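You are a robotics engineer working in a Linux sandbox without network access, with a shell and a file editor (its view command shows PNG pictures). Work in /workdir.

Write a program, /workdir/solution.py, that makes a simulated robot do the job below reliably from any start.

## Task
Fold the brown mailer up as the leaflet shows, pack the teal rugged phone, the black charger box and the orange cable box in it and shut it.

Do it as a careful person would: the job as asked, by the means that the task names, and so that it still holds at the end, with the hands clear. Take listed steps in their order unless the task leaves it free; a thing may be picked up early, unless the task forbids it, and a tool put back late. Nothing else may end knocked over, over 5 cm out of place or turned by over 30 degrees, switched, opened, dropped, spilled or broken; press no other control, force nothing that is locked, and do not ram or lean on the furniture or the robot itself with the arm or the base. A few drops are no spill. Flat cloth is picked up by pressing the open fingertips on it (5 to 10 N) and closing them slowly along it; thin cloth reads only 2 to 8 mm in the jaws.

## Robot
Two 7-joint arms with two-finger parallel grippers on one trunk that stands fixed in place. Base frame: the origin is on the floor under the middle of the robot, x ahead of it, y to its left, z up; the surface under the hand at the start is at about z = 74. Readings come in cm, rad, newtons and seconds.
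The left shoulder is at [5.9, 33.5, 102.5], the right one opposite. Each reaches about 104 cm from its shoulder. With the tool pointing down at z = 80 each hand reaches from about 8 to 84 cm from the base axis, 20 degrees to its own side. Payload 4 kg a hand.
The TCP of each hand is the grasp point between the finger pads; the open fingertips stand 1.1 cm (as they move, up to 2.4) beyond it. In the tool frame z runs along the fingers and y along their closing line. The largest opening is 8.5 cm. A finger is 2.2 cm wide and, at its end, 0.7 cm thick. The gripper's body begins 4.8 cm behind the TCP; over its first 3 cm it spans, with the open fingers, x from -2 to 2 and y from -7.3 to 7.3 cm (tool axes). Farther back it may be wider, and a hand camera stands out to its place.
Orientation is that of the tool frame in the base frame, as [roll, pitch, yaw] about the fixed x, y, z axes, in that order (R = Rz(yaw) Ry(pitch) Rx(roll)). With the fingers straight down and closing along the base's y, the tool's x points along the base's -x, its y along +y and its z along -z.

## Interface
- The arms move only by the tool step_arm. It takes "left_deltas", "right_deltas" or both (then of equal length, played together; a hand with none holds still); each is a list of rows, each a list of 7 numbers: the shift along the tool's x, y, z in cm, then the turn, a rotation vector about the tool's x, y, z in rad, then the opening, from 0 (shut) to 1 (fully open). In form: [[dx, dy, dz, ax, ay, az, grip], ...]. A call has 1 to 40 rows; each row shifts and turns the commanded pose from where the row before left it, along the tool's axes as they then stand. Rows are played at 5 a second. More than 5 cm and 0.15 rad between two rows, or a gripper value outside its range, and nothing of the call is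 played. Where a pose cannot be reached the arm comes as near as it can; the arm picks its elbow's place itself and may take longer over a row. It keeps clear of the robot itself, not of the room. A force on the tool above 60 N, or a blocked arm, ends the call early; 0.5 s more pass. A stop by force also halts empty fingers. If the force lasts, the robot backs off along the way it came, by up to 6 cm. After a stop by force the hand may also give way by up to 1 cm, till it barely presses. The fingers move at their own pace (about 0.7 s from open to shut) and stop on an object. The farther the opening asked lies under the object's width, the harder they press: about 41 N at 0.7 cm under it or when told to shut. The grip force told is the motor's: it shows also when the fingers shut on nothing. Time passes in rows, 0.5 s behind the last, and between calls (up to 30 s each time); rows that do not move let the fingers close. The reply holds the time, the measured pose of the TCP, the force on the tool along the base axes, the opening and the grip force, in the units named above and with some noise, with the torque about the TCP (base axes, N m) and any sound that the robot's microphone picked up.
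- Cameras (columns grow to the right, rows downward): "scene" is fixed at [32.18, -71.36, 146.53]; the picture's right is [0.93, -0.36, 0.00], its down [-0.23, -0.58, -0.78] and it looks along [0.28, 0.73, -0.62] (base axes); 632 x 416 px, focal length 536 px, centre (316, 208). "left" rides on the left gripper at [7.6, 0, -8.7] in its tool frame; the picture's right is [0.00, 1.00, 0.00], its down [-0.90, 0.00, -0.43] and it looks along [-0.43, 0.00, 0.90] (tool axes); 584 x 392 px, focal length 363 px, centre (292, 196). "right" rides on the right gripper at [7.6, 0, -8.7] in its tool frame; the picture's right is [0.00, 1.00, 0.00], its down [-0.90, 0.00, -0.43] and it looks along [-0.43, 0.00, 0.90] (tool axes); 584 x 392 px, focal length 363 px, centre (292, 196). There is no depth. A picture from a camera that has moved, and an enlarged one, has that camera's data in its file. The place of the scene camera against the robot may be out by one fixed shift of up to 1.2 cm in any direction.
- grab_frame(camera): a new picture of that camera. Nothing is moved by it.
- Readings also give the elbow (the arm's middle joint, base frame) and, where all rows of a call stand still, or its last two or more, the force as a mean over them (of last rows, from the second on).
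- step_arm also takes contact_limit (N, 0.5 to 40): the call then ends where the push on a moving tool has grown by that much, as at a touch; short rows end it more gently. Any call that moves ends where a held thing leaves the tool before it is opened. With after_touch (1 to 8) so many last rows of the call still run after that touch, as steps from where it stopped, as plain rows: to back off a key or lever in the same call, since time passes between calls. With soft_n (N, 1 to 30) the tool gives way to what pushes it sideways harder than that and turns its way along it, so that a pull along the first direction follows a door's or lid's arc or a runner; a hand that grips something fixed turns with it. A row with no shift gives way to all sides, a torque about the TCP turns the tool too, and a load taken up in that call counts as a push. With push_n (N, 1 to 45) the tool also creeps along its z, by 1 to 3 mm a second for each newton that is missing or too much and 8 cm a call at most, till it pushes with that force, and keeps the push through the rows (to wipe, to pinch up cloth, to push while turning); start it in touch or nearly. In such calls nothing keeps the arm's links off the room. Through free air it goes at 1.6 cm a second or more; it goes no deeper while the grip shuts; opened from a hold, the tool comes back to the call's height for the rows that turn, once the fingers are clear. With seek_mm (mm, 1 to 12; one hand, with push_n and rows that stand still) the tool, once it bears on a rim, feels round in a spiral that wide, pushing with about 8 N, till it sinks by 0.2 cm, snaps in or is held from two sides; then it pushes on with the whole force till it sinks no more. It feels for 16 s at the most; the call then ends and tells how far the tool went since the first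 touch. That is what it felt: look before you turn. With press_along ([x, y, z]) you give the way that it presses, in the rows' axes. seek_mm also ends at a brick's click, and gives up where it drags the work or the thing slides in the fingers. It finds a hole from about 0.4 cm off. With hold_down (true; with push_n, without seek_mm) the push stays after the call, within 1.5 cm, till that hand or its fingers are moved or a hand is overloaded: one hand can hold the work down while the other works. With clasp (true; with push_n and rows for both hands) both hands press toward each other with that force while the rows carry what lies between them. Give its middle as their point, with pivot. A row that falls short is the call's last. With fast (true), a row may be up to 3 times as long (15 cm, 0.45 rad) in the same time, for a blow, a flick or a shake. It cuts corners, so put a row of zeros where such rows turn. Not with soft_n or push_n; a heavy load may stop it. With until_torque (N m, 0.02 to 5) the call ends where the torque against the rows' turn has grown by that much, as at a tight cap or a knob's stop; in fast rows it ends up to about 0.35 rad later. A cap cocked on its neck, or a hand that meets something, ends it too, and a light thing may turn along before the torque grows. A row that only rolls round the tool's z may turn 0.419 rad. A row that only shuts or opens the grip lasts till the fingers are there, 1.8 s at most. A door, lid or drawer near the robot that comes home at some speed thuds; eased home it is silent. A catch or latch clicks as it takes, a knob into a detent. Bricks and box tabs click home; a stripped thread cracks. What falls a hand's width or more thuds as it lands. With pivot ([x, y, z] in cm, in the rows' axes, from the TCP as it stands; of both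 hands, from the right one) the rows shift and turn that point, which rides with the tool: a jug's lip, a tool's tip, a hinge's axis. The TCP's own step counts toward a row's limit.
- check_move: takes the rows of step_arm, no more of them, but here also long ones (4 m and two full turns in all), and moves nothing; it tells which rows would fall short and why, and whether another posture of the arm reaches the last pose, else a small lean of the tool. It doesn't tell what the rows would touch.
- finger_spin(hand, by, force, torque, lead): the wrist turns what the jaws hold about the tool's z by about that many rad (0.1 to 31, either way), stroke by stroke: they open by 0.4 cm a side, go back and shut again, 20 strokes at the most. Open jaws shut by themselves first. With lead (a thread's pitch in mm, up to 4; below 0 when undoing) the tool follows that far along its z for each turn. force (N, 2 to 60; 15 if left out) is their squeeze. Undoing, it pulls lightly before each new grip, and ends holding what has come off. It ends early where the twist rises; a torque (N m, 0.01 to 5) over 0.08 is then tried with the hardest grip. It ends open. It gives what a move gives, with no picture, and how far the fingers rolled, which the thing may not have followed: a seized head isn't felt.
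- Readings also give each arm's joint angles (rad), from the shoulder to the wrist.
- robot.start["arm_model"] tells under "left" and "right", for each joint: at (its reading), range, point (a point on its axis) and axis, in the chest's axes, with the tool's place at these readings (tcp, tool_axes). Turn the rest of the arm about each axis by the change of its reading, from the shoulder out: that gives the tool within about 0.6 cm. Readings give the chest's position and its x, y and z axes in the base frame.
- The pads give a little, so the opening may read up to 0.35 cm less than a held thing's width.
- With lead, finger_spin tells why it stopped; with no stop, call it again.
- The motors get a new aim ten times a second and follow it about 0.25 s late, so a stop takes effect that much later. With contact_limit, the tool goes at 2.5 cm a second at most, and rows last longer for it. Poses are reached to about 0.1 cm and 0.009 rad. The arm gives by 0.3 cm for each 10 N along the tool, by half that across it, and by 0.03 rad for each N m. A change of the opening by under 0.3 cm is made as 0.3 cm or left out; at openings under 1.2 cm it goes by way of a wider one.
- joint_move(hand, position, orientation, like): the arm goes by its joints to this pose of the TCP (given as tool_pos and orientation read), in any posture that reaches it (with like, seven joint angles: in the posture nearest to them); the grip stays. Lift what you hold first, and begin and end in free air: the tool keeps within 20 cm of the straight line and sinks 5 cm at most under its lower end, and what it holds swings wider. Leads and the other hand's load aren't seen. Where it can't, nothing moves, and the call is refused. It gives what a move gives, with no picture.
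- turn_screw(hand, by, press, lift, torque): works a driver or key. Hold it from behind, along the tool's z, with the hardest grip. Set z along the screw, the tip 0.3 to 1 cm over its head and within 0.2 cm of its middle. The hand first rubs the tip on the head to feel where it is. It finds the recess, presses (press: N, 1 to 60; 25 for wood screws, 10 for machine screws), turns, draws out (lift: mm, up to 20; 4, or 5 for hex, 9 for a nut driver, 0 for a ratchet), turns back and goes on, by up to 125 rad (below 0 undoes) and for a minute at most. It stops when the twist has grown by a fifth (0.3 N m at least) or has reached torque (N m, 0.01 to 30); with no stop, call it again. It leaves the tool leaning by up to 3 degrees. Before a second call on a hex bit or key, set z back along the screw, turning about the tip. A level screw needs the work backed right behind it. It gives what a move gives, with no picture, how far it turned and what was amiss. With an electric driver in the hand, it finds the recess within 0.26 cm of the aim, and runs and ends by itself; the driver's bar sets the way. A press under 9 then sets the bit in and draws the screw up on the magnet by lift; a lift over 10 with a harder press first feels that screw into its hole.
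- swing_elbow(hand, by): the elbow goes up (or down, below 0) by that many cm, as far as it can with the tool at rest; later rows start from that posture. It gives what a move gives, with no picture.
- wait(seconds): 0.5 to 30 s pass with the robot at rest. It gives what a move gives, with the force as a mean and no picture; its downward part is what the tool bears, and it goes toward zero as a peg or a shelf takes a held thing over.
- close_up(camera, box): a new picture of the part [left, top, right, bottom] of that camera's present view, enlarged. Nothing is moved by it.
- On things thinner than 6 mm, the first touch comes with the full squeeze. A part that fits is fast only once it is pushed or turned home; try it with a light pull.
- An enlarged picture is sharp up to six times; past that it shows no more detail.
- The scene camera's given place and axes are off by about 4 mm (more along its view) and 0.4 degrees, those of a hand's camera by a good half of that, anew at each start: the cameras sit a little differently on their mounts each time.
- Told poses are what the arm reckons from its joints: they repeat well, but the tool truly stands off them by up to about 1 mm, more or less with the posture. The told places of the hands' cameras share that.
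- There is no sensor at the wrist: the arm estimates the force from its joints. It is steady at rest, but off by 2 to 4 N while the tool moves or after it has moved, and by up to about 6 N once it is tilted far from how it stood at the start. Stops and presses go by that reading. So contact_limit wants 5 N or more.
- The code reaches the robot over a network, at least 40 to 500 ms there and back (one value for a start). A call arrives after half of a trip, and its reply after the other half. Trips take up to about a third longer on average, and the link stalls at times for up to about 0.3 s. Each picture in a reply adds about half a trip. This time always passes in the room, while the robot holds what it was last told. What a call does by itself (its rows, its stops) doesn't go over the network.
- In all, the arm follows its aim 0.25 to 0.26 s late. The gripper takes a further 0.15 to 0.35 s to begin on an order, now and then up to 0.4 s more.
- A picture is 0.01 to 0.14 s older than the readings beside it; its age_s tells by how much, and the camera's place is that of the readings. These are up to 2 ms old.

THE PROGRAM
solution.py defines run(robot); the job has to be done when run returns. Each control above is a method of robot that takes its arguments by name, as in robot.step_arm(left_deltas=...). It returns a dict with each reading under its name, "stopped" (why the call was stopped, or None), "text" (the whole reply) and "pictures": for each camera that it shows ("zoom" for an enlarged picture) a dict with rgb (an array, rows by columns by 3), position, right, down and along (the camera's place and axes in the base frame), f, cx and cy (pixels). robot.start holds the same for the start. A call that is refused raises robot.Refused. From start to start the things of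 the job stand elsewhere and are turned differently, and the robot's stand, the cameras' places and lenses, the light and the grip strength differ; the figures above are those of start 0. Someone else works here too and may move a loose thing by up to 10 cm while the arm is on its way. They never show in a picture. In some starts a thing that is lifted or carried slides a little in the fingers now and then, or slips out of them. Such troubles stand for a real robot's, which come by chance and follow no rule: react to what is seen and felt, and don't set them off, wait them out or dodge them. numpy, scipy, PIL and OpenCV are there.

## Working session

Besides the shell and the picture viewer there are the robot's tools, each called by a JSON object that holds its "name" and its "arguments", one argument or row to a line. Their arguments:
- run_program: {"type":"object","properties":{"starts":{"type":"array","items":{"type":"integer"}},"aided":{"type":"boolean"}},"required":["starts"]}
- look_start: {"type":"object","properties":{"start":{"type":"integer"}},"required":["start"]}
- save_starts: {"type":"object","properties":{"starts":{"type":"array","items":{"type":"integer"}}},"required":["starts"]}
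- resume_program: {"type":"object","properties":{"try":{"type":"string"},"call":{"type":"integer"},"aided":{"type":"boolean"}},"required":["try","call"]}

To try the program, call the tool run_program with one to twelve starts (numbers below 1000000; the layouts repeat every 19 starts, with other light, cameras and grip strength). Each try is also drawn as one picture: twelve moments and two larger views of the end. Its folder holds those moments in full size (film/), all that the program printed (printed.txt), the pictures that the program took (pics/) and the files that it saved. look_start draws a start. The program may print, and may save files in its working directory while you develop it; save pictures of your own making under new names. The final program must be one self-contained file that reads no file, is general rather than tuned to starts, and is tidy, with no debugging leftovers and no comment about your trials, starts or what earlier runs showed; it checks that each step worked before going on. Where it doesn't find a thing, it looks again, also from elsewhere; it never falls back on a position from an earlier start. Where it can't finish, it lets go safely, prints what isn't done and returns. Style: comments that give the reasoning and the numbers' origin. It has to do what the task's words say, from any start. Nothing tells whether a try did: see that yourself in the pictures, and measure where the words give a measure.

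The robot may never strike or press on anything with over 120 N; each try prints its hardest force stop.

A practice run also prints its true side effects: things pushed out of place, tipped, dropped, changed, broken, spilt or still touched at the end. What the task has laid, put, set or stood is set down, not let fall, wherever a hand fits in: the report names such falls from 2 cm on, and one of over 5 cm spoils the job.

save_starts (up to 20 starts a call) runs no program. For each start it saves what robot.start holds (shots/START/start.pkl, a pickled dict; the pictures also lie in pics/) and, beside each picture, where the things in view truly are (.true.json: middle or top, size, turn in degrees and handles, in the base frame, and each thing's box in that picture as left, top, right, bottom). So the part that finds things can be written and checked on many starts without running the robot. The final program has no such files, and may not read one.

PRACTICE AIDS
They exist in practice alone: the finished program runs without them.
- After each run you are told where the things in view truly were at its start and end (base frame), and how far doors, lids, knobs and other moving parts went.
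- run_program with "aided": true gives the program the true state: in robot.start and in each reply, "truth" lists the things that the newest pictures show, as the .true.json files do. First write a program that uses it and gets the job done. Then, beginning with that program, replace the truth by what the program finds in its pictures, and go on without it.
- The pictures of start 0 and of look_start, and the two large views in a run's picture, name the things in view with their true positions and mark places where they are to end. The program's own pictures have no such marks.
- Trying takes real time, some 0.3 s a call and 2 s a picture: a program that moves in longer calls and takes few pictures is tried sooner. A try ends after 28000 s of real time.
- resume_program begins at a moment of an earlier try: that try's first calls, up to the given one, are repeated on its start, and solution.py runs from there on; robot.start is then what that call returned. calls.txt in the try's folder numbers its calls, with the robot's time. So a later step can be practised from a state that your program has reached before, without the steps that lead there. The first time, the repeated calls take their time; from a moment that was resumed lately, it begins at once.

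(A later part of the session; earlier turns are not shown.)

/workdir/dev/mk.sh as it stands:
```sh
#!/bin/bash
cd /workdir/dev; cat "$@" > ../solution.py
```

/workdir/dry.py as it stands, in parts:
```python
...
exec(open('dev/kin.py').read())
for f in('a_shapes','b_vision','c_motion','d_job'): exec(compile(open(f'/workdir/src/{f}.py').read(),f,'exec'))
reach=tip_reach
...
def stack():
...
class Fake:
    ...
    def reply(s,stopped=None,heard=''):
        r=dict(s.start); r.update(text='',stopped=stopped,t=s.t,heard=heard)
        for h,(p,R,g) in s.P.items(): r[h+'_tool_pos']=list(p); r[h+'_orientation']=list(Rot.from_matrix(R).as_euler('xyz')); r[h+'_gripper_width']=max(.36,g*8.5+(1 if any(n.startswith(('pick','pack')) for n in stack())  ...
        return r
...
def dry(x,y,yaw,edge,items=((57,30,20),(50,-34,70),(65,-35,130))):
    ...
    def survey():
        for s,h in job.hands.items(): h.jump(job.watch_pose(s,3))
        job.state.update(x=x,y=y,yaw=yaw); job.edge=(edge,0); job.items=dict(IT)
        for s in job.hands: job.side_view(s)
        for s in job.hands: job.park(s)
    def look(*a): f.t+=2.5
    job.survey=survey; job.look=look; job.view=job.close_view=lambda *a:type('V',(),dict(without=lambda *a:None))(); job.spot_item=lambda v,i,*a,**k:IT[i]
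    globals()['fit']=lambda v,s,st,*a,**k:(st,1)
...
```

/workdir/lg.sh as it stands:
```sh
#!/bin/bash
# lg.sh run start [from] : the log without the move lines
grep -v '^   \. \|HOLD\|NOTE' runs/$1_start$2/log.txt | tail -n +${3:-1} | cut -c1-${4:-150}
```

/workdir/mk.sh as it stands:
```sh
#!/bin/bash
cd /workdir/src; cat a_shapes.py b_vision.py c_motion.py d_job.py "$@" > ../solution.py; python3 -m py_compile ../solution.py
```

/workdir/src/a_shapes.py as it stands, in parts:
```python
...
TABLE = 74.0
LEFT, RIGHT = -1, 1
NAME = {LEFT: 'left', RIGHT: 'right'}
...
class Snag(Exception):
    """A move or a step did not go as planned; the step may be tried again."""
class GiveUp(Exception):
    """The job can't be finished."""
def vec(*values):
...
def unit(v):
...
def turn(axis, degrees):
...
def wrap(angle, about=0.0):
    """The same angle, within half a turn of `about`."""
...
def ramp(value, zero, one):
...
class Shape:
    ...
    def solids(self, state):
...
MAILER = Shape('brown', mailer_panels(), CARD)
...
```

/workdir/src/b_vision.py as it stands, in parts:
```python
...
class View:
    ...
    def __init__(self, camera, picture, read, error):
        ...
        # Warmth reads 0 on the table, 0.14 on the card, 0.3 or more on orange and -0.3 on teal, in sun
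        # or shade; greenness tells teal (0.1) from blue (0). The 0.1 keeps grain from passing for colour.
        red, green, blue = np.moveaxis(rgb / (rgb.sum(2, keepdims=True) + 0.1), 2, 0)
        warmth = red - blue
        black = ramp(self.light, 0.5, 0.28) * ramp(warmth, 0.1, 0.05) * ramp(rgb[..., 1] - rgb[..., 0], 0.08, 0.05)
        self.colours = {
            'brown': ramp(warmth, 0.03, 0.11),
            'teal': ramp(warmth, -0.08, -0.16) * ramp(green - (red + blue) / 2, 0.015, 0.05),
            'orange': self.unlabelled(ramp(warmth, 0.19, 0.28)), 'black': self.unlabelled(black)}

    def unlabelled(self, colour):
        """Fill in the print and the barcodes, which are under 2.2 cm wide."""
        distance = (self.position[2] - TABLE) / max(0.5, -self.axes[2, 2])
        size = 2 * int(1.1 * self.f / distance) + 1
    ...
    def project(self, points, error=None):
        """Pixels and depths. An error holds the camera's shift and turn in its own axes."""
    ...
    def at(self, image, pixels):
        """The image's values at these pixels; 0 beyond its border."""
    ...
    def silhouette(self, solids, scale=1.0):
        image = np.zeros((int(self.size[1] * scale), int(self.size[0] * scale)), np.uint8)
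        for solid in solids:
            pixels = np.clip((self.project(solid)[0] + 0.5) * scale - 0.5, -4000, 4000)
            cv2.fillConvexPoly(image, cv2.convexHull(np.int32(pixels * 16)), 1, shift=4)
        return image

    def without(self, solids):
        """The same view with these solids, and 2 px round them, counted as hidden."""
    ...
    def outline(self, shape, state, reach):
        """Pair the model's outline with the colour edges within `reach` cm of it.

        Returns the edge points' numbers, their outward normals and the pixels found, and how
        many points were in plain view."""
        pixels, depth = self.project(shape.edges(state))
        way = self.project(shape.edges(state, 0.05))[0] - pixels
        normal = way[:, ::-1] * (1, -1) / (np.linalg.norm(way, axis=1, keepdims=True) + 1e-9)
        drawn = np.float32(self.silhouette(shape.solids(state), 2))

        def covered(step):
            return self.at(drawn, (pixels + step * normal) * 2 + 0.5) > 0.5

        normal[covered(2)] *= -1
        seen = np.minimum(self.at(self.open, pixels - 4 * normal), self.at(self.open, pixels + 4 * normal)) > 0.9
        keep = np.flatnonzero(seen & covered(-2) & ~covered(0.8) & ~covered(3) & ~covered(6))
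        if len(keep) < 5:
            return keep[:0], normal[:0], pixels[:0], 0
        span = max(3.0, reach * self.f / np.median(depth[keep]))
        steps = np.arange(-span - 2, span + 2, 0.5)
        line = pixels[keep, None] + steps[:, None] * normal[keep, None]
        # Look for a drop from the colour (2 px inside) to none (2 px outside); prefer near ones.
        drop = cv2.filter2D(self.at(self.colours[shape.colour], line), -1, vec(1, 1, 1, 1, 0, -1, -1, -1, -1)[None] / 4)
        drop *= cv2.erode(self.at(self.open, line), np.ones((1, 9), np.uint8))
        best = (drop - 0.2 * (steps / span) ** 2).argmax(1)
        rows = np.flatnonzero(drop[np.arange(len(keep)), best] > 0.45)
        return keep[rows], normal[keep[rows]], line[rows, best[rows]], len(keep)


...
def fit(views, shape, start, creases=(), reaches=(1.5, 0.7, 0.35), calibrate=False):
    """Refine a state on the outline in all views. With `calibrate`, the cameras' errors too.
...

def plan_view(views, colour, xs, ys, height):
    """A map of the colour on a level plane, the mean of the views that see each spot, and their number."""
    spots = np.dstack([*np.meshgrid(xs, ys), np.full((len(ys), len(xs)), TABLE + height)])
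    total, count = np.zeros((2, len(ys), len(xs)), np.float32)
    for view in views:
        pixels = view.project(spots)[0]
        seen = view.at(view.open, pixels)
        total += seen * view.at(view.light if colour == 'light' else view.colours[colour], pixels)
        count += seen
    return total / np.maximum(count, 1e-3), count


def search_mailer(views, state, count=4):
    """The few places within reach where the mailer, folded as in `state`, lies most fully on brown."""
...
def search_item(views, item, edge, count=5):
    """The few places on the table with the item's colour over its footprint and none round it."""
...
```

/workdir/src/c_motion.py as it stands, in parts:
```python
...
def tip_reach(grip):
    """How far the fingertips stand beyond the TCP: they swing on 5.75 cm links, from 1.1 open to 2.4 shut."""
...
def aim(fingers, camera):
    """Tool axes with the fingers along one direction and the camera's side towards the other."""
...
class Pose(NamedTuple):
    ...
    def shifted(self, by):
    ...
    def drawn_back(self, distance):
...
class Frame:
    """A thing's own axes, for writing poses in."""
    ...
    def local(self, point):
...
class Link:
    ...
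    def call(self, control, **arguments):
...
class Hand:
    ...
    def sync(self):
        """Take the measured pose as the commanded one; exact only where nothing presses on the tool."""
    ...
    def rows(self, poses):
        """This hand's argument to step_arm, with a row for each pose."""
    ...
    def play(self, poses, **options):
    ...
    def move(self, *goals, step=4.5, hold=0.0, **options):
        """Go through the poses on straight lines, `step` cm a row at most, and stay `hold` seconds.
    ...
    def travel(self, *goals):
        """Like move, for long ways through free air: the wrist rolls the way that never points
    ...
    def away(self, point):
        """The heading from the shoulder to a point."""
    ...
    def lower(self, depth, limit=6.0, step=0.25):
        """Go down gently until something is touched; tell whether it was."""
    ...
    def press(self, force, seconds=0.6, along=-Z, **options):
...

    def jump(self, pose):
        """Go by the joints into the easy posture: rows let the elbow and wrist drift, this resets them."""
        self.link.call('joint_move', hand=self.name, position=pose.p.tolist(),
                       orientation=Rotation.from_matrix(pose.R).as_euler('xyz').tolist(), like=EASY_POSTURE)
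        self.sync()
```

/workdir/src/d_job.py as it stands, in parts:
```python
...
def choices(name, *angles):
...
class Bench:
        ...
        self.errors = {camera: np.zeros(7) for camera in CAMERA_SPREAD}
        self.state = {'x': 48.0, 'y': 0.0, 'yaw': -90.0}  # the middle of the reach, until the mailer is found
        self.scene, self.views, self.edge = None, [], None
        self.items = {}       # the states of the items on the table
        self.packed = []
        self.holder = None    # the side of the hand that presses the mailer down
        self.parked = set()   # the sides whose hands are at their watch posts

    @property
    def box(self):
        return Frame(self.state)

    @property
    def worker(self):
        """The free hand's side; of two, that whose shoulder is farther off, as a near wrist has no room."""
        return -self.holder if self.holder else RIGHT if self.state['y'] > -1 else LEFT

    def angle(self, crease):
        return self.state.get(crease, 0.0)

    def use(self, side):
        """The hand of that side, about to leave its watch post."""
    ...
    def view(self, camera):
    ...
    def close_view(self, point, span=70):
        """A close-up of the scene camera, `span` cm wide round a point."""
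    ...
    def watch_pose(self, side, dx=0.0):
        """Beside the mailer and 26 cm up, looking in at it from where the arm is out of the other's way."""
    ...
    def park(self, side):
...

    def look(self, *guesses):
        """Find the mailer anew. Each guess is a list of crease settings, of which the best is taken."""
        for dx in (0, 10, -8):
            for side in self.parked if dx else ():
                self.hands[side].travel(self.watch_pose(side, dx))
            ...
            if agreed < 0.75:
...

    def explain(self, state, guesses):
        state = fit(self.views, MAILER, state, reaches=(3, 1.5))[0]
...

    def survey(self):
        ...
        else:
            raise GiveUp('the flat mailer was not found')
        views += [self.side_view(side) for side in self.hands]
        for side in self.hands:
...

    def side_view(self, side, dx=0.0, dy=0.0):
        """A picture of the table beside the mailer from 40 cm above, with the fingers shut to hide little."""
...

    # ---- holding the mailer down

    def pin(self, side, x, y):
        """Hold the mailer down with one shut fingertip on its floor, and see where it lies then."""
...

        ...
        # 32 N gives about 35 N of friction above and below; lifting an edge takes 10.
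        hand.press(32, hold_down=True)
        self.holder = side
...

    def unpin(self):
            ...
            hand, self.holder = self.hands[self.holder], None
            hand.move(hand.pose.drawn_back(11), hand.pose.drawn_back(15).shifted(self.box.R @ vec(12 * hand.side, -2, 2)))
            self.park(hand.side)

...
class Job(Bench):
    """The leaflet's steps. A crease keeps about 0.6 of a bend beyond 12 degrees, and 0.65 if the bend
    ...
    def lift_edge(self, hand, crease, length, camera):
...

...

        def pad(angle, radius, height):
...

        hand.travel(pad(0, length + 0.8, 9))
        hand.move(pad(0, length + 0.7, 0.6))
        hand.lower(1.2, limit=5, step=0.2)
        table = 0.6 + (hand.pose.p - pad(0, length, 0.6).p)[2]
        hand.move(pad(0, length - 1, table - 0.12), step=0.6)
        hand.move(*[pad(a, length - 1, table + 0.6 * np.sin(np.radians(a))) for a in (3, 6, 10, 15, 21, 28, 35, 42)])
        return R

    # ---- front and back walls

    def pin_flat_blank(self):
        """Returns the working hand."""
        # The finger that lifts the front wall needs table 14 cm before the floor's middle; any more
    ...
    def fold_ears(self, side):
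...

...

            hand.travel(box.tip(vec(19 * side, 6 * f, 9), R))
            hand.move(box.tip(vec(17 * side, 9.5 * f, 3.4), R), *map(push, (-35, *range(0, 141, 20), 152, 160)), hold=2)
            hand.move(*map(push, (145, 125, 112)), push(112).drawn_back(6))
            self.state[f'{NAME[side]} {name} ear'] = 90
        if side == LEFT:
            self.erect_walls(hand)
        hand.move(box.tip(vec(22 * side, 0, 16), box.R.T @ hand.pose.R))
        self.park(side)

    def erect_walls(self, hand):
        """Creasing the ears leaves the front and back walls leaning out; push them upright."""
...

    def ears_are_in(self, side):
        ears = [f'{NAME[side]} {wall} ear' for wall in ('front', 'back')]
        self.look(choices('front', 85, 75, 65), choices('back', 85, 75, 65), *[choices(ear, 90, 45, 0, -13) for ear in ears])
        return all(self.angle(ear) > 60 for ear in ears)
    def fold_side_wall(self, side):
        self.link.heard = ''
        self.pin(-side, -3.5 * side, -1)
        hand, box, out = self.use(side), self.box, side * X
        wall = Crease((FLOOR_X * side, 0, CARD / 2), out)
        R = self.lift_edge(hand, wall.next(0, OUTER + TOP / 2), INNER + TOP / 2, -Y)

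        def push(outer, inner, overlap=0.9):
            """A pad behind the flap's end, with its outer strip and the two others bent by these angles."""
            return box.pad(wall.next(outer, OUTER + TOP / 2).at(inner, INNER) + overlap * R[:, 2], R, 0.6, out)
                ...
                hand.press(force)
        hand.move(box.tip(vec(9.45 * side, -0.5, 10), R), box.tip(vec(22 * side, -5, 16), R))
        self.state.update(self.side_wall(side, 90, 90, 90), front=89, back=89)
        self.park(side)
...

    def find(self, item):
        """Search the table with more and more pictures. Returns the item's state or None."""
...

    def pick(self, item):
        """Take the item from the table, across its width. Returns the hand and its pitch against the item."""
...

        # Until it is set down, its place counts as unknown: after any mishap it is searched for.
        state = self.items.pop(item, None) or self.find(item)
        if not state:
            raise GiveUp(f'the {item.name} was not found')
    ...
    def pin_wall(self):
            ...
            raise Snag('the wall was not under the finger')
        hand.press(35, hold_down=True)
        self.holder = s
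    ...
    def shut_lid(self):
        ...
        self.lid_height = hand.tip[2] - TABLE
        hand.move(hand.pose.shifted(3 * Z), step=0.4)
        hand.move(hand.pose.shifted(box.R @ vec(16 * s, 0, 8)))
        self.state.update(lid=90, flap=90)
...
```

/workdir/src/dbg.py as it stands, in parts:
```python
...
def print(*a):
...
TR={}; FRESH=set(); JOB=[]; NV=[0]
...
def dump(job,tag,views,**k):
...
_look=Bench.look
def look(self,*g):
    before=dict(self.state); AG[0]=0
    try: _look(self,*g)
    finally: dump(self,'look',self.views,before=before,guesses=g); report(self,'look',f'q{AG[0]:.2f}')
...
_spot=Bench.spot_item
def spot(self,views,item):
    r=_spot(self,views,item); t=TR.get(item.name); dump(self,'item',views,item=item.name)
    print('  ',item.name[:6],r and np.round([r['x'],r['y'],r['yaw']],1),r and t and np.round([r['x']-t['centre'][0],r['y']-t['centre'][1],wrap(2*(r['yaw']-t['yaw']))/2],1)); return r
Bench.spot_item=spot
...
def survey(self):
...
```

View /tmp/m.png

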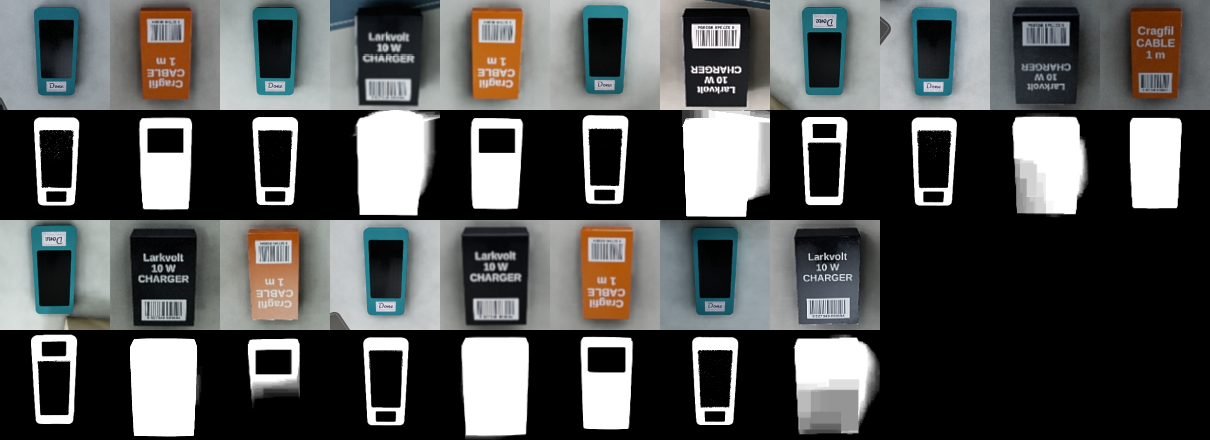

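```bash
cd /workdir && cat > ed.py <<'E'
class Ed:
    def __init__(s,n): s.p=f'/workdir/src/{n}.py' if '/' not in n else n; s.s=open(s.p).read()
    def __enter__(s): return s
    def __exit__(s,t,*a):
        if t is None: open(s.p,'w').write(s.s)
    def rep(s,a,b):
        assert s.s.count(a)==1,(s.s.count(a),a); s.s=s.s.replace(a,b)
    def between(s,a,b,new):
        i=s.s.index(a); j=s.s.index(b,i); s.s=s.s[:i]+new+s.s[j:]
E
python3 - <<'E'
from ed import Ed
with Ed('b_vision') as e:
    e.rep("""            'orange': self.unlabelled(ramp(warmth, 0.19, 0.28)), 'black': self.unlabelled(black)}
""","""            'orange': self.unlabelled(ramp(warmth, 0.19, 0.28)), 'black': self.unlabelled(black)}
        # The glossy boxes pale under the lamps and cast soft shadows, so their edges go by contrast alone.
        self.contrasts = {**self.colours, 'orange': self.unlabelled(ramp(warmth, 0.04, 0.13)),
                          'black': self.unlabelled(2 * np.log(1.3 / np.clip(self.light + 0.1, 0, 1.3)))}
""")
    e.rep("""        drop = cv2.filter2D(self.at(self.colours[shape.colour], line), -1, vec(1, 1, 1, 1, 0, -1, -1, -1, -1)[None] / 4)
        drop *= cv2.erode(self.at(self.open, line), np.ones((1, 9), np.uint8))
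""","""        drop = cv2.filter2D(self.at(self.contrasts[shape.colour], line), -1, vec(1, 1, 1, 1, 0, -1, -1, -1, -1)[None] / 4)
        drop *= cv2.erode(self.at(self.open, line), np.ones((1, 9), np.uint8))
        drop /= np.maximum(1, cv2.dilate(drop, np.ones((1, 13), np.uint8)))
""")
    e.rep("""        for solid in solids:
            pixels = np.clip((self.project(solid)[0] + 0.5) * scale - 0.5, -4000, 4000)
            cv2.fillConvexPoly(image, cv2.convexHull(np.int32(pixels * 16)), 1, shift=4)
""","""        for pixels, depth in map(self.project, solids):
            if depth.min() > 2:
                cv2.fillConvexPoly(image, cv2.convexHull(np.int32(((pixels + 0.5) * scale - 0.5) * 16)), 1, shift=4)
""")
    e.rep("""def plan_view(""",'''def coloured_share(views, shape, state):
    """How much of the shape shows its colour, in the view that has the most of it."""
    areas = [view.silhouette(shape.solids(state)) * view.open for view in views]
    return max((area * view.colours[shape.colour]).sum() / max(100, area.sum()) for view, area in zip(views, areas))


def plan_view(''')
with Ed('c_motion') as e:
    e.rep("""    def jump(self""",'''    def lift_off(self, way):
        """End a press. The commanded pose has crept up to 2 cm into the work, so it is taken anew in the air."""
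        self.play([self.pose.shifted(way * t) for t in (0.25, 0.5, 0.75, 1)])
        self.sync()

    def hold_down(self, force):
        """Keep pressing after the call. The arm yields away from its shoulder, which would drag the
        work along with a quarter of the force; pressing that much inward makes up for it."""
        self.press(force, along=unit(-Z - 0.25 * turn(Z, self.away(self.pose.p)) @ X), hold_down=True)

    def jump(self''')
    e.rep("""    @property
    def tip(self):""","""    @property
    def force(self):
        return vec(*self.link.read[f'{self.name}_ft_force'])

    @property
    def tip(self):""")
with Ed('d_job') as e:
    e.between("    def look(self, *guesses):","    def explain(",'''    def look(self, *guesses, around=False):
        """Find the mailer anew. Each guess is a list of crease settings, of which the best is taken.

        With `around`, or if need be, the free hands also look from further forward and back."""
        for offsets in ((-14, 14), (-7, 7)) if around else ((), (-14, 14)):
            self.views = []
            for side in self.parked:
                for dx in (*offsets, 0):
                    if offsets:
                        self.hands[side].travel(self.watch_pose(side, dx))
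                    self.views.append(self.view(NAME[side]))
            self.views.append(self.close_view(self.box.origin + 4 * Z))
            state, agreed = self.explain(self.state, guesses)
            if agreed < 0.75:
                # Someone may have moved it, but will not have turned it round.
                starts = [start for start in search_mailer(self.views, self.state)
                          if abs(wrap(start['yaw'] - self.state['yaw'])) < 75]
                for other, share in (self.explain(start, guesses) for start in starts):
                    if share > agreed + 0.05:
                        state, agreed = other, share
            if agreed > 0.55:
                break
        if agreed < 0.4:
            raise GiveUp('the mailer is not to be seen as it should be')
        self.state = state

''')
    e.between("        views += [self.side_view(side) for side","    # ---- holding the mailer down",'''        self.scan(views, [PHONE, CHARGER, CABLE])

    def scan(self, views, items):
        """Search the table for these items, with more and more pictures from 40 cm above it."""
        for x, y in ((26, 34), (26, 18), (18, 46)):
            for side in self.hands:
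                # Shut fingers hide the least.
                p = vec(min(self.edge[0], 32) + x, -y * side, TABLE + 32)
                self.use(side).travel(Pose(p, aim(vec(0, -0.15 * side, -1), -side * Y), 0.0))
                views = [*views, self.view(NAME[side])]
            # The mailer hides what is behind it, and its shady inside would pass for black or orange.
            masked = [view.without(MAILER.solids(self.state)) for view in views]
            for item in items:
                self.items[item] = self.items.get(item) or self.spot_item(masked, item)
            if all(self.items[item] for item in items):
                break
        for side in self.hands:
            self.park(side)

    def spot_item(self, views, item):
        """Where the item lies on the table, or None. The phone's screen is not taken for the black box."""
        starts = search_item(views, item, self.edge[0])
        if item is CHARGER and self.items.get(PHONE):
            starts = [start for start in starts if np.linalg.norm(Frame(start).origin - Frame(self.items[PHONE]).origin) > 4]
        found = [fit(views, item, {**start, 'yaw': start['yaw'] + k}) for start in starts for k in (0, 60, 120)]
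        state, agreed = max(found, key=lambda result: result[1] * (coloured_share(views, item, result[0]) > 0.25))
        return state if agreed > 0.6 and coloured_share(views, item, state) > 0.25 else None

''')
    e.between("    def find(self, item):","    def pick(",'')
    e.rep("""        state = self.items.pop(item, None) or self.find(item)
""","""        if not self.items.get(item):
            self.look()
            self.scan([*self.views, self.view('scene')], [item])
        state = self.items.pop(item)
""")
    e.rep("""        # Until it is set down, its place counts as unknown: after any mishap it is searched for.
""","""        # From here on its place counts as unknown, so that after any mishap it is searched for.
""")
    e.rep("hand.press(32, hold_down=True)","hand.hold_down(32)")
    e.rep("hand.press(35, hold_down=True)","hand.hold_down(35)")
    e.rep("""            hand.move(hand.pose.drawn_back(11), hand.pose.drawn_back(15).shifted(self.box.R @ vec(12 * hand.side, -2, 2)))
""","""            hand.lift_off(-6 * hand.pose.R[:, 2])
            hand.move(hand.pose.drawn_back(6), hand.pose.drawn_back(10).shifted(self.box.R @ vec(12 * hand.side, -2, 2)))
""")
    e.between("        hand.travel(pad(0, length + 0.8, 9))","        return R\n",'''        hand.travel(pad(0, length + 0.8, 9))
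        for _ in range(3):
            hand.move(pad(0, length + 0.7, 0.6))
            hand.lower(1.2, limit=5, step=0.2)
            table = 0.6 + (hand.pose.p - pad(0, length, 0.6).p)[2]
            hand.move(pad(0, length - 1, table - 0.12), step=0.6)
            hand.move(*[pad(a, length - 1, table + 0.6 * np.sin(np.radians(a))) for a in (3, 6, 10, 15, 21, 28, 35, 42)])
            # It pushes back with about 10 N. If it slid off, it now lies a little higher and holds better.
            if hand.force @ self.box.R @ crease.flat > 4:
                break
            hand.move(pad(0, length + 0.8, 3.5))
''')
    e.rep("""        return R

    # ---- front""","""        else:
            raise Snag('the edge kept sliding off the finger')
        return R

    # ---- front""")
    e.rep("""            hand.move(box.tip(vec(17 * side, 9.5 * f, 3.4), R), *map(push, (-35,""","""            # The finger goes wide round the ear's end, which lies up to 2.5 cm out if its wall leans.
            hand.move(box.tip(vec(18 * side, 11.3 * f, 3.4), R), box.tip(vec(13.5 * side, 11.3 * f, 3.4), R),
                      *map(push, (-35,""")
    e.rep("""        if side == LEFT:
            self.erect_walls(hand)
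""","")
    e.between("    def erect_walls(","    def ears_are_in",'''    def erect_walls(self, s):
        """Creasing the ears leaves the front and back walls leaning out; push them upright."""
        hand, box = self.use(s), self.box
        front, back = aim(vec(-0.15 * s, 0, -1), s * X), aim(vec(-0.7 * s, -0.1, -1), s * X)
        way = [(front, 7, -10.5, 4.5), (front, 7, -6.5, 4.5), (front, 7, -9, 5), (front, 12, -9, 10),
               (back, 19, 0, 13), (back, 18, 15, 13), (back, 12, 15, 13), (back, 12, 8, 13), (back, 12, 5.4, 13),
               (back, 12, 8.5, 13), (back, 19, 8.5, 13), (back, 22, 0, 16)]
        hand.travel(box.tip(vec(16 * s, -11, 13), front), box.tip(vec(7 * s, -11, 9), front))
        hand.move(*[box.tip(vec(x * s, y, z), R) for R, x, y, z in way])
        self.state.update(front=87, back=87)
        self.park(s)

''')
    e.rep("*[choices(ear, 90, 45, 0, -13) for ear in ears])","*[choices(ear, 90, 45, 10, -13) for ear in ears],\n                  around=True)")
    e.rep("""        self.pin(-side, -3.5 * side, -1)
""","""        self.pin(-side, -3.5 * side, -1)
        # The ears rise into the side wall's way if the front or back wall leans by more than 6 degrees.
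        for _ in range(3):
            if min(self.angle('front'), self.angle('back')) < 85:
                self.erect_walls(side)
                self.look(choices('front', 87, 80, 72), choices('back', 87, 80, 72))
""")
    e.rep("""        hand.move(box.tip(vec(9.45 * side, -0.5, 10), R), box.tip(vec(22 * side, -5, 16), R))
""","""        hand.lift_off(4 * Z)
        hand.move(box.tip(vec(22 * side, -5, 16), R))
""")
    e.rep("""        hand.move(hand.pose.shifted(3 * Z), step=0.4)
""","""        hand.move(hand.pose.shifted(2 * Z), step=0.4)
        hand.lift_off(2 * Z)
""")
with Ed('dbg') as e:
    e.rep("def look(self,*g):","def look(self,*g,**k):"); e.rep("try: _look(self,*g)","try: _look(self,*g,**k)")
    e.rep("r=_spot(self,views,item); t=TR.get(item.name); dump(self,'item',views,item=item.name)","r=_spot(self,views,item); t=TR.get(item.name)\n    if item is CHARGER or not r: dump(self,'item',views,item=item.name)")
with Ed('./dry.py') as e:
    e.rep("        for s in job.hands: job.side_view(s)\n        for s in job.hands: job.park(s)\n","        job.items={}; job.spot_item=lambda *a:None; job.scan([],[PHONE]); job.items=dict(IT)\n")
    e.rep("    def look(*a): f.t+=2.5\n","""    def look(*a,around=False):
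        if around:
            job.state.update(front=70,back=70)
            for s in job.parked:
                for dx in(-14,14,0): job.hands[s].travel(job.watch_pose(s,dx))
""")
    e.rep("r[h+'_mean force']=[0,0,0];","r[h+'_ft_force']=[-9,18*np.sign(p[1]-s.job.state['y']),0] if 'fold_front_wall' not in ''.join(stack()) else [-9,0,0];")
E
python3 hov.py; python3 dry.py 0 3 6 14 | cut -c1-170
```

```text
037_start16 teal q0.98 [-0.1 -0.1  0.5] | 037_start16 orange q0.90 [-0.   0.   0.1]
037_start6 teal q1.00 [ 0.  -0.   0.6] | 037_start6 black q0.70 [-0.2 -0.   0.6]
037_start6 orange q0.90 [ 0.1 -0.  -0.2] | 038_start1 teal q0.95 [-0.1  0.2  0. ]
038_start1 black q0.75 [-0.2  0.1  0.1] | 038_start10 teal q0.93 [ 0.1  0.1 -0.2]
038_start12 teal q1.00 [-0.2  0.1  0.2] | 038_start12 black q0.85 [ 0.1 -0.   0.7]
038_start12 orange q0.90 [-0.   0.1  0. ] | 038_start2 teal q1.00 [ 0.2 -0.2  0.3]
038_start2 black q0.85 [-0.1  0.1  0.1] | 038_start2 orange q0.90 [0.1 0.  0.3]
038_start3 teal q0.90 [-0.1 -0.   0.5] | 038_start3 black q0.85 [0.  0.1 0.5]
038_start3 orange q0.90 [ 0.1 -0.   0.2] | 038_start5 teal q1.00 [-0.1  0.   0.3]
038_start5 black q0.70 [-0.1 -0.1  0.3] | == 0
  call 52 ['fold_back_wall:395']: ['low 1.1']
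== 3
  call 184 ['pick:525', 'pack:540']: ['right j4 0.07 q[-0.3  0.6 -0.6  2.5  1.   0.5 -0.4] wrist [ 32. -31. 107.] box [46. -1. 74.]']
  call 185 ['pick:528', 'pack:540']: ['right j4 0.07 q[-0.3  0.6 -0.6  2.5  1.   0.5 -0.4] wrist [ 32. -31. 107.] box [46. -1. 74.]']
  call 186 ['pick:534', 'pack:540']: ['right j4 0.10 q[-0.5  0.4 -0.9  2.3  0.6  0.8 -0.1] wrist [ 33. -28. 116.] box [46. -1. 74.]']
== 6
  call 52 ['fold_back_wall:395']: ['left j4 0.09 q[-0.2  1.  -0.4  2.4  0.9 -0.8  1.9] wrist [32. 31. 97.] box [36. -6. 74.]']
  call 53 ['fold_back_wall:395']: ['left j4 0.09 q[-0.2  1.  -0.4  2.4  0.9 -0.8  1.9] wrist [32. 31. 97.] box [36. -6. 74.]']
  call 57 joint_move left ['park:68', 'fold_back_wall:401'] dev 28 sink 0 arms 67 card 99.0 hands 99.0 e 0.000 from [-0.7  0.8 -0.5  2.1  2.2 -0.8 -0.6]
== 14
  call 228 ['bend_flap:644']: ['right j4 0.09 q[ 0.4  0.6 -0.3  2.4 -0.2 -1.  -1.6] wrist [ 28. -18. 106.] box [46. -0. 74.]']
```

```bash
cd /workdir && cat > src/x2.py <<'E'


def run(robot):
    job=Job(robot); job.survey(); H=job.hands
    def true():
        job.close_view(job.box.origin,90); job.view('left'); m=TR['brown mailer']; return dict(x=m['centre'][0],y=m['centre'][1],yaw=m['yaw'])
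    sg=1 if job.state['yaw']<-90 else -1
    for name,lean,cam,pre,rate in (('now',.18,.5,.5,3),('pitch',.18,0,.5,3),('deep',.18,.5,1.1,3),('vert',0,0,.5,3),('slow',.18,.5,.5,1),('pitchdeep',.18,0,1.1,3)):
        job.state.update(true()); s0=dict(job.state); n=int(24/rate)
        S=[{**s0,'yaw':s0['yaw']+sg*rate*i} for i in range(n+1)]; rows={}
        for side,hand in H.items():
            job.use(side); R=aim(vec(0,lean*side,-1),vec(cam,-side,0)); spot=vec(19.5*side,0,0)
            path=[Pose(Frame(s).origin+Frame(s).R@spot-R[:,2]*tip_reach(0),R,0.) for s in S]
            hand.travel(path[0].shifted(3*Z)); hand.move(path[0].shifted(1.4*Z)); hand.lower(1.5)
            h=(hand.pose.p-path[0].p)[2]-pre; rows[side]=[p.shifted(h*Z) for p in path]
        for a,b in((0,1),(1,n//2+1),(n//2+1,n+1)):
            job.link.call('step_arm',**H[LEFT].rows(rows[LEFT][a:b]),**H[RIGHT].rows(rows[RIGHT][a:b]))
            for s in H: H[s].pose=rows[s][b-1]
            t=true(); F=Frame(t)
            print('X',name,sg*rate*(b-1),round(t['yaw']-s0['yaw']),*[f"{F.local(h.tip).round(1)} F{(F.R.T@h.force).round(0)}" for h in H.values()])
        for h in H.values(): h.lift_off(3*Z)
        sg=-sg
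E
./mk.sh x2.py dbg.py
```

```text
(no output)
```

{"name": "run_program", "arguments": {
  "starts": [0],
  "aided": true
}}

```text
start 0: the program ran to its end; ended at 145 s after 127 calls; force stops 0; side effects: none; picture: runs/039_start0/film.png
truly, at the start (base frame, cm): brown mailer middle [48.4, 2.3, 74.1], turned -109.0 degrees; teal rugged phone middle [77.9, 25.4, 74.8], turned 133.0 degrees; brown mailer inside top [48.8, 2.2, 74.3], turned -109.0 degrees; black charger box middle [59.0, -28.4, 75.3], turned 136.0 degrees; orange cable box middle [76.9, -34.6, 74.9], turned 169.0 degrees; brown mailer left inner wall middle [54.9, 21.1, 74.1], turned to 0.0 degrees (shut 90.0, open 0.0); brown mailer left wall top middle [53.8, 17.9, 74.1], turned to -0.0 degrees (shut 90.0, open 0.0); brown mailer left outer wall middle [52.7, 14.6, 74.1], turned to -0.0 degrees (shut 90.0, open 0.0); brown mailer left front ear middle [43.9, 16.7, 74.1], turned to -0.0 degrees (shut 90.0, open 0.0); brown mailer left back ear middle [60.8, 10.9, 74.1], turned to 0.0 degrees (shut 90.0, open 0.0); brown mailer right inner wall middle [41.9, -16.5, 74.1], turned to 0.0 degrees (shut 90.0, open 0.0); brown mailer right back ear middle [52.9, -12.0, 74.1], turned to -0.0 degrees (shut 90.0, open 0.0); brown mailer right wall top middle [43.0, -13.3, 74.1], turned to 0.0 degrees (shut 90.0, open 0.0); brown mailer right outer wall middle [44.1, -10.0, 74.1], turned to -0.0 degrees (shut 90.0, open 0.0); brown mailer front wall middle [39.9, 5.3, 74.1], turned to 0.0 degrees (shut 90.0, open 0.0); brown mailer right lid wing middle [61.8, -14.0, 74.1], turned to 0.0 degrees (shut 90.0, open 0.0)
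truly, at the end (base frame, cm): brown mailer middle [49.4, 2.7, 74.2], turned -108.0 degrees; teal rugged phone middle [77.9, 25.4, 74.8], turned 133.0 degrees; brown mailer inside top [49.7, 2.6, 74.3], turned -108.0 degrees; black charger box middle [59.0, -28.4, 75.3], turned 136.0 degrees; orange cable box middle [76.9, -34.6, 74.9], turned 169.0 degrees; brown mailer left inner wall middle [55.6, 21.6, 74.2], turned to 0.4 degrees (shut 90.0, open 0.0); brown mailer right inner wall middle [43.1, -16.2, 74.2], turned to 0.1 degrees (shut 90.0, open 0.0); brown mailer left wall top middle [54.5, 18.3, 74.2], turned to -0.4 degrees (shut 90.0, open 0.0); brown mailer right wall top middle [44.2, -13.0, 74.2], turned to -0.1 degrees (shut 90.0, open 0.0); brown mailer left outer wall middle [53.4, 15.0, 74.2], turned to 0.0 degrees (shut 90.0, open 0.0); brown mailer right outer wall middle [45.3, -9.7, 74.2], turned to -0.0 degrees (shut 90.0, open 0.0); brown mailer left back ear middle [61.6, 11.4, 74.2], turned to 0.0 degrees (shut 90.0, open 0.0); brown mailer right front ear middle [37.1, -6.0, 74.2], turned to 0.0 degrees (shut 90.0, open 0.0); brown mailer left front ear middle [44.7, 17.0, 74.2], turned to 0.0 degrees (shut 90.0, open 0.0); brown mailer right back ear middle [54.0, -11.6, 74.2], turned to 0.0 degrees (shut 90.0, open 0.0); brown mailer left lid wing middle [69.9, 7.5, 74.2], turned to 0.1 degrees (shut 90.0, open 0.0)
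truly, parts that move: brown mailer left inner wall turns from 90 (shut) to 0 (open) degrees: 0 at the start, 0 to 0.4 on the way, 0.4 at the end; brown mailer left wall top turns from 90 (shut) to 0 (open) degrees: -0 at the start, -0.4 to -0 on the way, -0.4 at the end; brown mailer left outer wall turns from 90 (shut) to 0 (open) degrees: -0 at the start, -0 to -0 on the way, 0 at the end; brown mailer left front ear turns from 90 (shut) to 0 (open) degrees: -0 at the start, -0 to -0 on the way, 0 at the end; brown mailer left back ear turns from 90 (shut) to 0 (open) degrees: 0 at the start, 0 to 0 on the way, 0 at the end; brown mailer right inner wall turns from 90 (shut) to 0 (open) degrees: 0 at the start, 0 to 0.5 on the way, 0.1 at the end; brown mailer right back ear turns from 90 (shut) to 0 (open) degrees: -0 at the start, -0 to -0 on the way, 0 at the end; brown mailer right wall top turns from 90 (shut) to 0 (open) degrees: 0 at the start, -0.4 to 0 on the way, -0.1 at the end
```

```bash
cd /workdir && ./lg.sh 039 0 | sed 's/\.\([] ]\)/\1/g; s/  */ /g'
```

```text
 teal r [ 77.9 25.3 133.2] [-0 -0.1 0.2]
 black [ 58.9 -28.4 136.4] [-0.1 0 0.4]
 orange [ 76.8 -34.5 169.6] [-0.1 0.1 0.6]
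#13 t41 survey (48.4 2.3 -109) err -0.0 0.0 -0 [35.5 0 ]
X now 0 0 [-19.5 -0 0.4] F[-1 -3 8] [19.5 0.1 0.4] F[ 2 -0 12]
X now 12 5 [-19.3 -2.2 0.4] F[-1 5 6] [19.3 1.9 0.4] F[ 2 -6 11]
X now 24 12 [-19.2 -3.9 0.4] F[-2 4 8] [19.1 3.5 0.4] F[ 3 -6 12]
X pitch 0 0 [-19.4 0 0.4] F[ 2 -1 8] [19.5 -0.1 0.4] F[ 2 -4 13]
X pitch -12 -5 [-19.4 2.2 0.4] F[-2 -5 8] [19.3 -1.9 0.4] F[3 5 9]
X pitch -24 -11 [-19 4.4 0.4] F[-1 -3 8] [19.1 -3.8 0.4] F[ 3 6 10]
X deep 0 0 [-19.4 -0 0.4] F[ 1 -8 21] [19.5 0 0.4] F[ 3 -5 26]
X deep 12 5 [-19.5 -1.7 0.4] F[-0 7 14] [19.2 1.6 0.4] F[ 2 -12 26]
X deep 24 11 [-19.2 -4 0.4] F[-2 7 17] [18.9 3.5 0.4] F[ 2 -12 23]
X vert 0 0 [-19.5 0 0.2] F[-0 -2 10] [19.5 0 0.2] F[ 0 -2 11]
X vert -12 -6 [-19.3 1.9 0.2] F[ 0 -5 10] [19.4 -1.6 0.3] F[1 4 8]
X vert -24 -12 [-18.9 4.1 0.2] F[-1 -4 9] [19.3 -3.5 0.2] F[ 3 3 10]
X slow 0 0 [-19.6 -0 0.4] F[-1 -2 8] [19.5 -0.1 0.4] F[ 1 -3 13]
X slow 12 6 [-19.4 -1.9 0.4] F[1 4 6] [19.3 1.6 0.4] F[ 1 -7 13]
X slow 24 12 [-19.2 -4 0.4] F[-0 4 8] [19 3.5 0.4] F[ 1 -5 11]
X pitchdeep 0 0 [-19.5 -0.1 0.4] F[ 0 -8 21] [19.5 -0 0.4] F[ 4 -5 22]
X pitchdeep -12 -5 [-19.5 2 0.4] F[-2 -9 22] [19.4 -1.6 0.4] F[ 3 8 20]
X pitchdeep -24 -12 [-19.2 3.8 0.4] F[-2 -6 18] [19.2 -3.4 0.4] F[ 5 8 20]
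```

```bash
cd /workdir && ls && cat mk.sh && wc -l src/*.py && cat src/a_shapes.py
```

```text
__pycache__
dev
dry.py
ed.py
hov.py
layouts.pkl
lg.sh
log.jsonl
mk.sh
mont.py
mvf.sh
off.py
ortho.py
pics
runs
shotlib.py
shots
solution.py
src
start0
tv.py
#!/bin/bash
cd /workdir/src; cat a_shapes.py b_vision.py c_motion.py d_job.py "$@" > ../solution.py; python3 -m py_compile ../solution.py
  147 src/a_shapes.py
  277 src/b_vision.py
  236 src/c_motion.py
  738 src/d_job.py
   85 src/dbg.py
    6 src/x1.py
   22 src/x2.py
 1511 total
"""Fold the brown mailer up, pack the phone and the two small boxes in it, and shut it.

Lengths are in cm, angles in degrees, forces in N. Most moves are written in the mailer's own
frame: origin on the table under the middle of its floor, X to the right, Y towards the lid, Z up.
A side is -1 (left) or +1 (right). The mailer's place and the angles of its creases are found by
fitting a hinged model of the blank to its outline in the pictures.
"""
from copy import copy
from functools import partial
from typing import NamedTuple

import cv2
import numpy as np
from scipy.optimize import least_squares
from scipy.spatial.transform import Rotation

TABLE = 74.0
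LEFT, RIGHT = -1, 1
NAME = {LEFT: 'left', RIGHT: 'right'}
X, Y, Z = np.eye(3)


class Snag(Exception):
    """A move or a step did not go as planned; the step may be tried again."""


class GiveUp(Exception):
    """The job can't be finished."""


def vec(*values):
    return np.array(values, float)


def unit(v):
    return np.asarray(v, float) / np.linalg.norm(v)


def turn(axis, degrees):
    return cv2.Rodrigues(np.radians(degrees) * np.asarray(axis, float))[0]


def wrap(angle, about=0.0):
    """The same angle, within half a turn of `about`."""
    return about + (angle - about + 180) % 360 - 180


def ramp(value, zero, one):
    return np.clip((value - zero) / (one - zero), 0, 1)


# ---------------------------------------------------------------------------- the things' shapes

# The blank's measures, taken from pictures of it lying flat. Creases lie in the card's mid-plane.
CARD = 0.3
FLOOR_X, FLOOR_Y = 9.83, 5.91        # half the floor, to its creases
OUTER, TOP, INNER = 6.31, 0.66, 5.95  # the three strips of a side wall
FRONT, BACK, LID, FLAP = 6.15, 6.3, 11.44, 5.55
EAR_X, EAR = 9.48, 5.32              # an ear's crease and its length
WING_X = 8.7                         # a lid wing's crease


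class Panel(NamedTuple):
    name: str
    parent: str
    crease: tuple   # a point of its crease, on the flat blank
    outward: tuple  # the way it extends from there
    outline: list   # convex, on the flat blank


def rectangle(x0, x1, y0, y1):
    return [(x0, y0), (x1, y0), (x1, y1), (x0, y1)]


def mailer_panels():
    lid, flap = FLOOR_Y + BACK, FLOOR_Y + BACK + LID
    top, inner = FLOOR_X + OUTER, FLOOR_X + OUTER + TOP
    end, tip = inner + INNER, flap + FLAP
    half_flap = [(8.1, flap), (8.1, tip - 2.0), (7.55, tip - 0.55), (6.1, tip)]
    panels = [
        Panel('floor', '', (0, 0), (0, 1), rectangle(-FLOOR_X, FLOOR_X, -FLOOR_Y, FLOOR_Y)),
        Panel('front', 'floor', (0, -FLOOR_Y), (0, -1), rectangle(-EAR_X, EAR_X, -FLOOR_Y - FRONT, -FLOOR_Y)),
        Panel('back', 'floor', (0, FLOOR_Y), (0, 1), rectangle(-EAR_X, EAR_X, FLOOR_Y, lid)),
        Panel('lid', 'back', (0, lid), (0, 1), rectangle(-WING_X, WING_X, lid, flap)),
        Panel('flap', 'lid', (0, flap), (0, 1), half_flap + [(-x, y) for x, y in half_flap[::-1]])]
    ear = [(EAR_X, 6.1), (14.8, 6.1), (14.8, 10.3), (12.4, 11.75), (EAR_X, 11.8)]
    wing = [(WING_X, 12.45), (10.6, 13.25), (12.2, 14.8), (13.4, 16.5), (13.9, 17.7), (13.9, 21.05), (WING_X, 22.85)]
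    strip = [(inner, -5.55), (end, -5.3), (end + 0.15, -4), (end + 0.15, 4), (end, 5.3), (inner, 5.55)]
    for s, side in NAME.items():
        for name, parent, x, f, outline in (
                ('outer', 'floor', FLOOR_X, 1, rectangle(FLOOR_X, top, -6, 6)),
                ('top', f'{side} outer', top, 1, rectangle(top, inner, -5.55, 5.55)),
                ('inner', f'{side} top', inner, 1, strip),
                ('front ear', 'front', EAR_X, -1, ear), ('back ear', 'back', EAR_X, 1, ear),
                ('wing', 'lid', WING_X, 1, wing)):
            panels.append(Panel(f'{side} {name}', parent, (s * x, 0), (s, 0), [(s * u, f * v) for u, v in outline]))
    return panels


class Shape:
    """Slabs joined by creases. A state is a dict: x, y, z (over the table), yaw and the creases' angles."""

    def __init__(self, colour, panels, thickness):
        self.colour, self.panels = colour, panels
        self.corners, edges = [], []
        for i, panel in enumerate(panels):
            faces = [np.array([(*corner, z) for corner in panel.outline], float) for z in (0, thickness)]
            self.corners.append(np.vstack(faces))
            for face in faces:
                for a, b in zip(face, np.roll(face, -1, 0)):
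                    n = int(np.linalg.norm(b - a) / 0.6)
                    edges += [(i, *(a + (b - a) * (k + 0.5) / n), *unit(b - a)) for k in range(n)]
        edges = np.array(edges)
        self.owner, self.edge_points, self.edge_ways = edges[:, 0].astype(int), edges[:, 1:4], edges[:, 4:]

    def placed(self, state):
        """Each panel's rotation and shift from the flat blank into the base frame."""
        frames = {'': (turn(Z, state['yaw']), vec(state['x'], state['y'], TABLE + state.get('z', 0)))}
        for panel in self.panels:
            R, t = frames[panel.parent]
            fold = turn((panel.outward[1], -panel.outward[0], 0), state.get(panel.name, 0))
            crease = vec(*panel.crease, CARD / 2)
            frames[panel.name] = R @ fold, t + R @ (crease - fold @ crease)
        return [np.array(part) for part in zip(*list(frames.values())[1:])]

    def solids(self, state):
        return [corners @ R.T + t for corners, R, t in zip(self.corners, *self.placed(state))]

    def edges(self, state, along=0.0):
        """Points spread over all edges, moved `along` them."""
        R, t = self.placed(state)
        return np.einsum('nij,nj->ni', R[self.owner], self.edge_points + along * self.edge_ways) + t[self.owner]


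class Item(Shape):
    def __init__(self, name, colour, width, length, height, held_at):
        outline = rectangle(-width / 2, width / 2, -length / 2, length / 2)
        super().__init__(colour, [Panel('body', '', (0, 0), (0, 1), outline)], height)
        self.name, self.width, self.length, self.height = name, width, length, height
        self.held_at = held_at  # the fingertips' height over its underside


MAILER = Shape('brown', mailer_panels(), CARD)
PHONE = Item('teal rugged phone', 'teal', 5.8, 12.8, 1.6, 0.6)
CHARGER = Item('black charger box', 'black', 4.2, 6.2, 2.6, 0.6)
CABLE = Item('orange cable box', 'orange', 4.0, 7.5, 1.8, 0.4)
```

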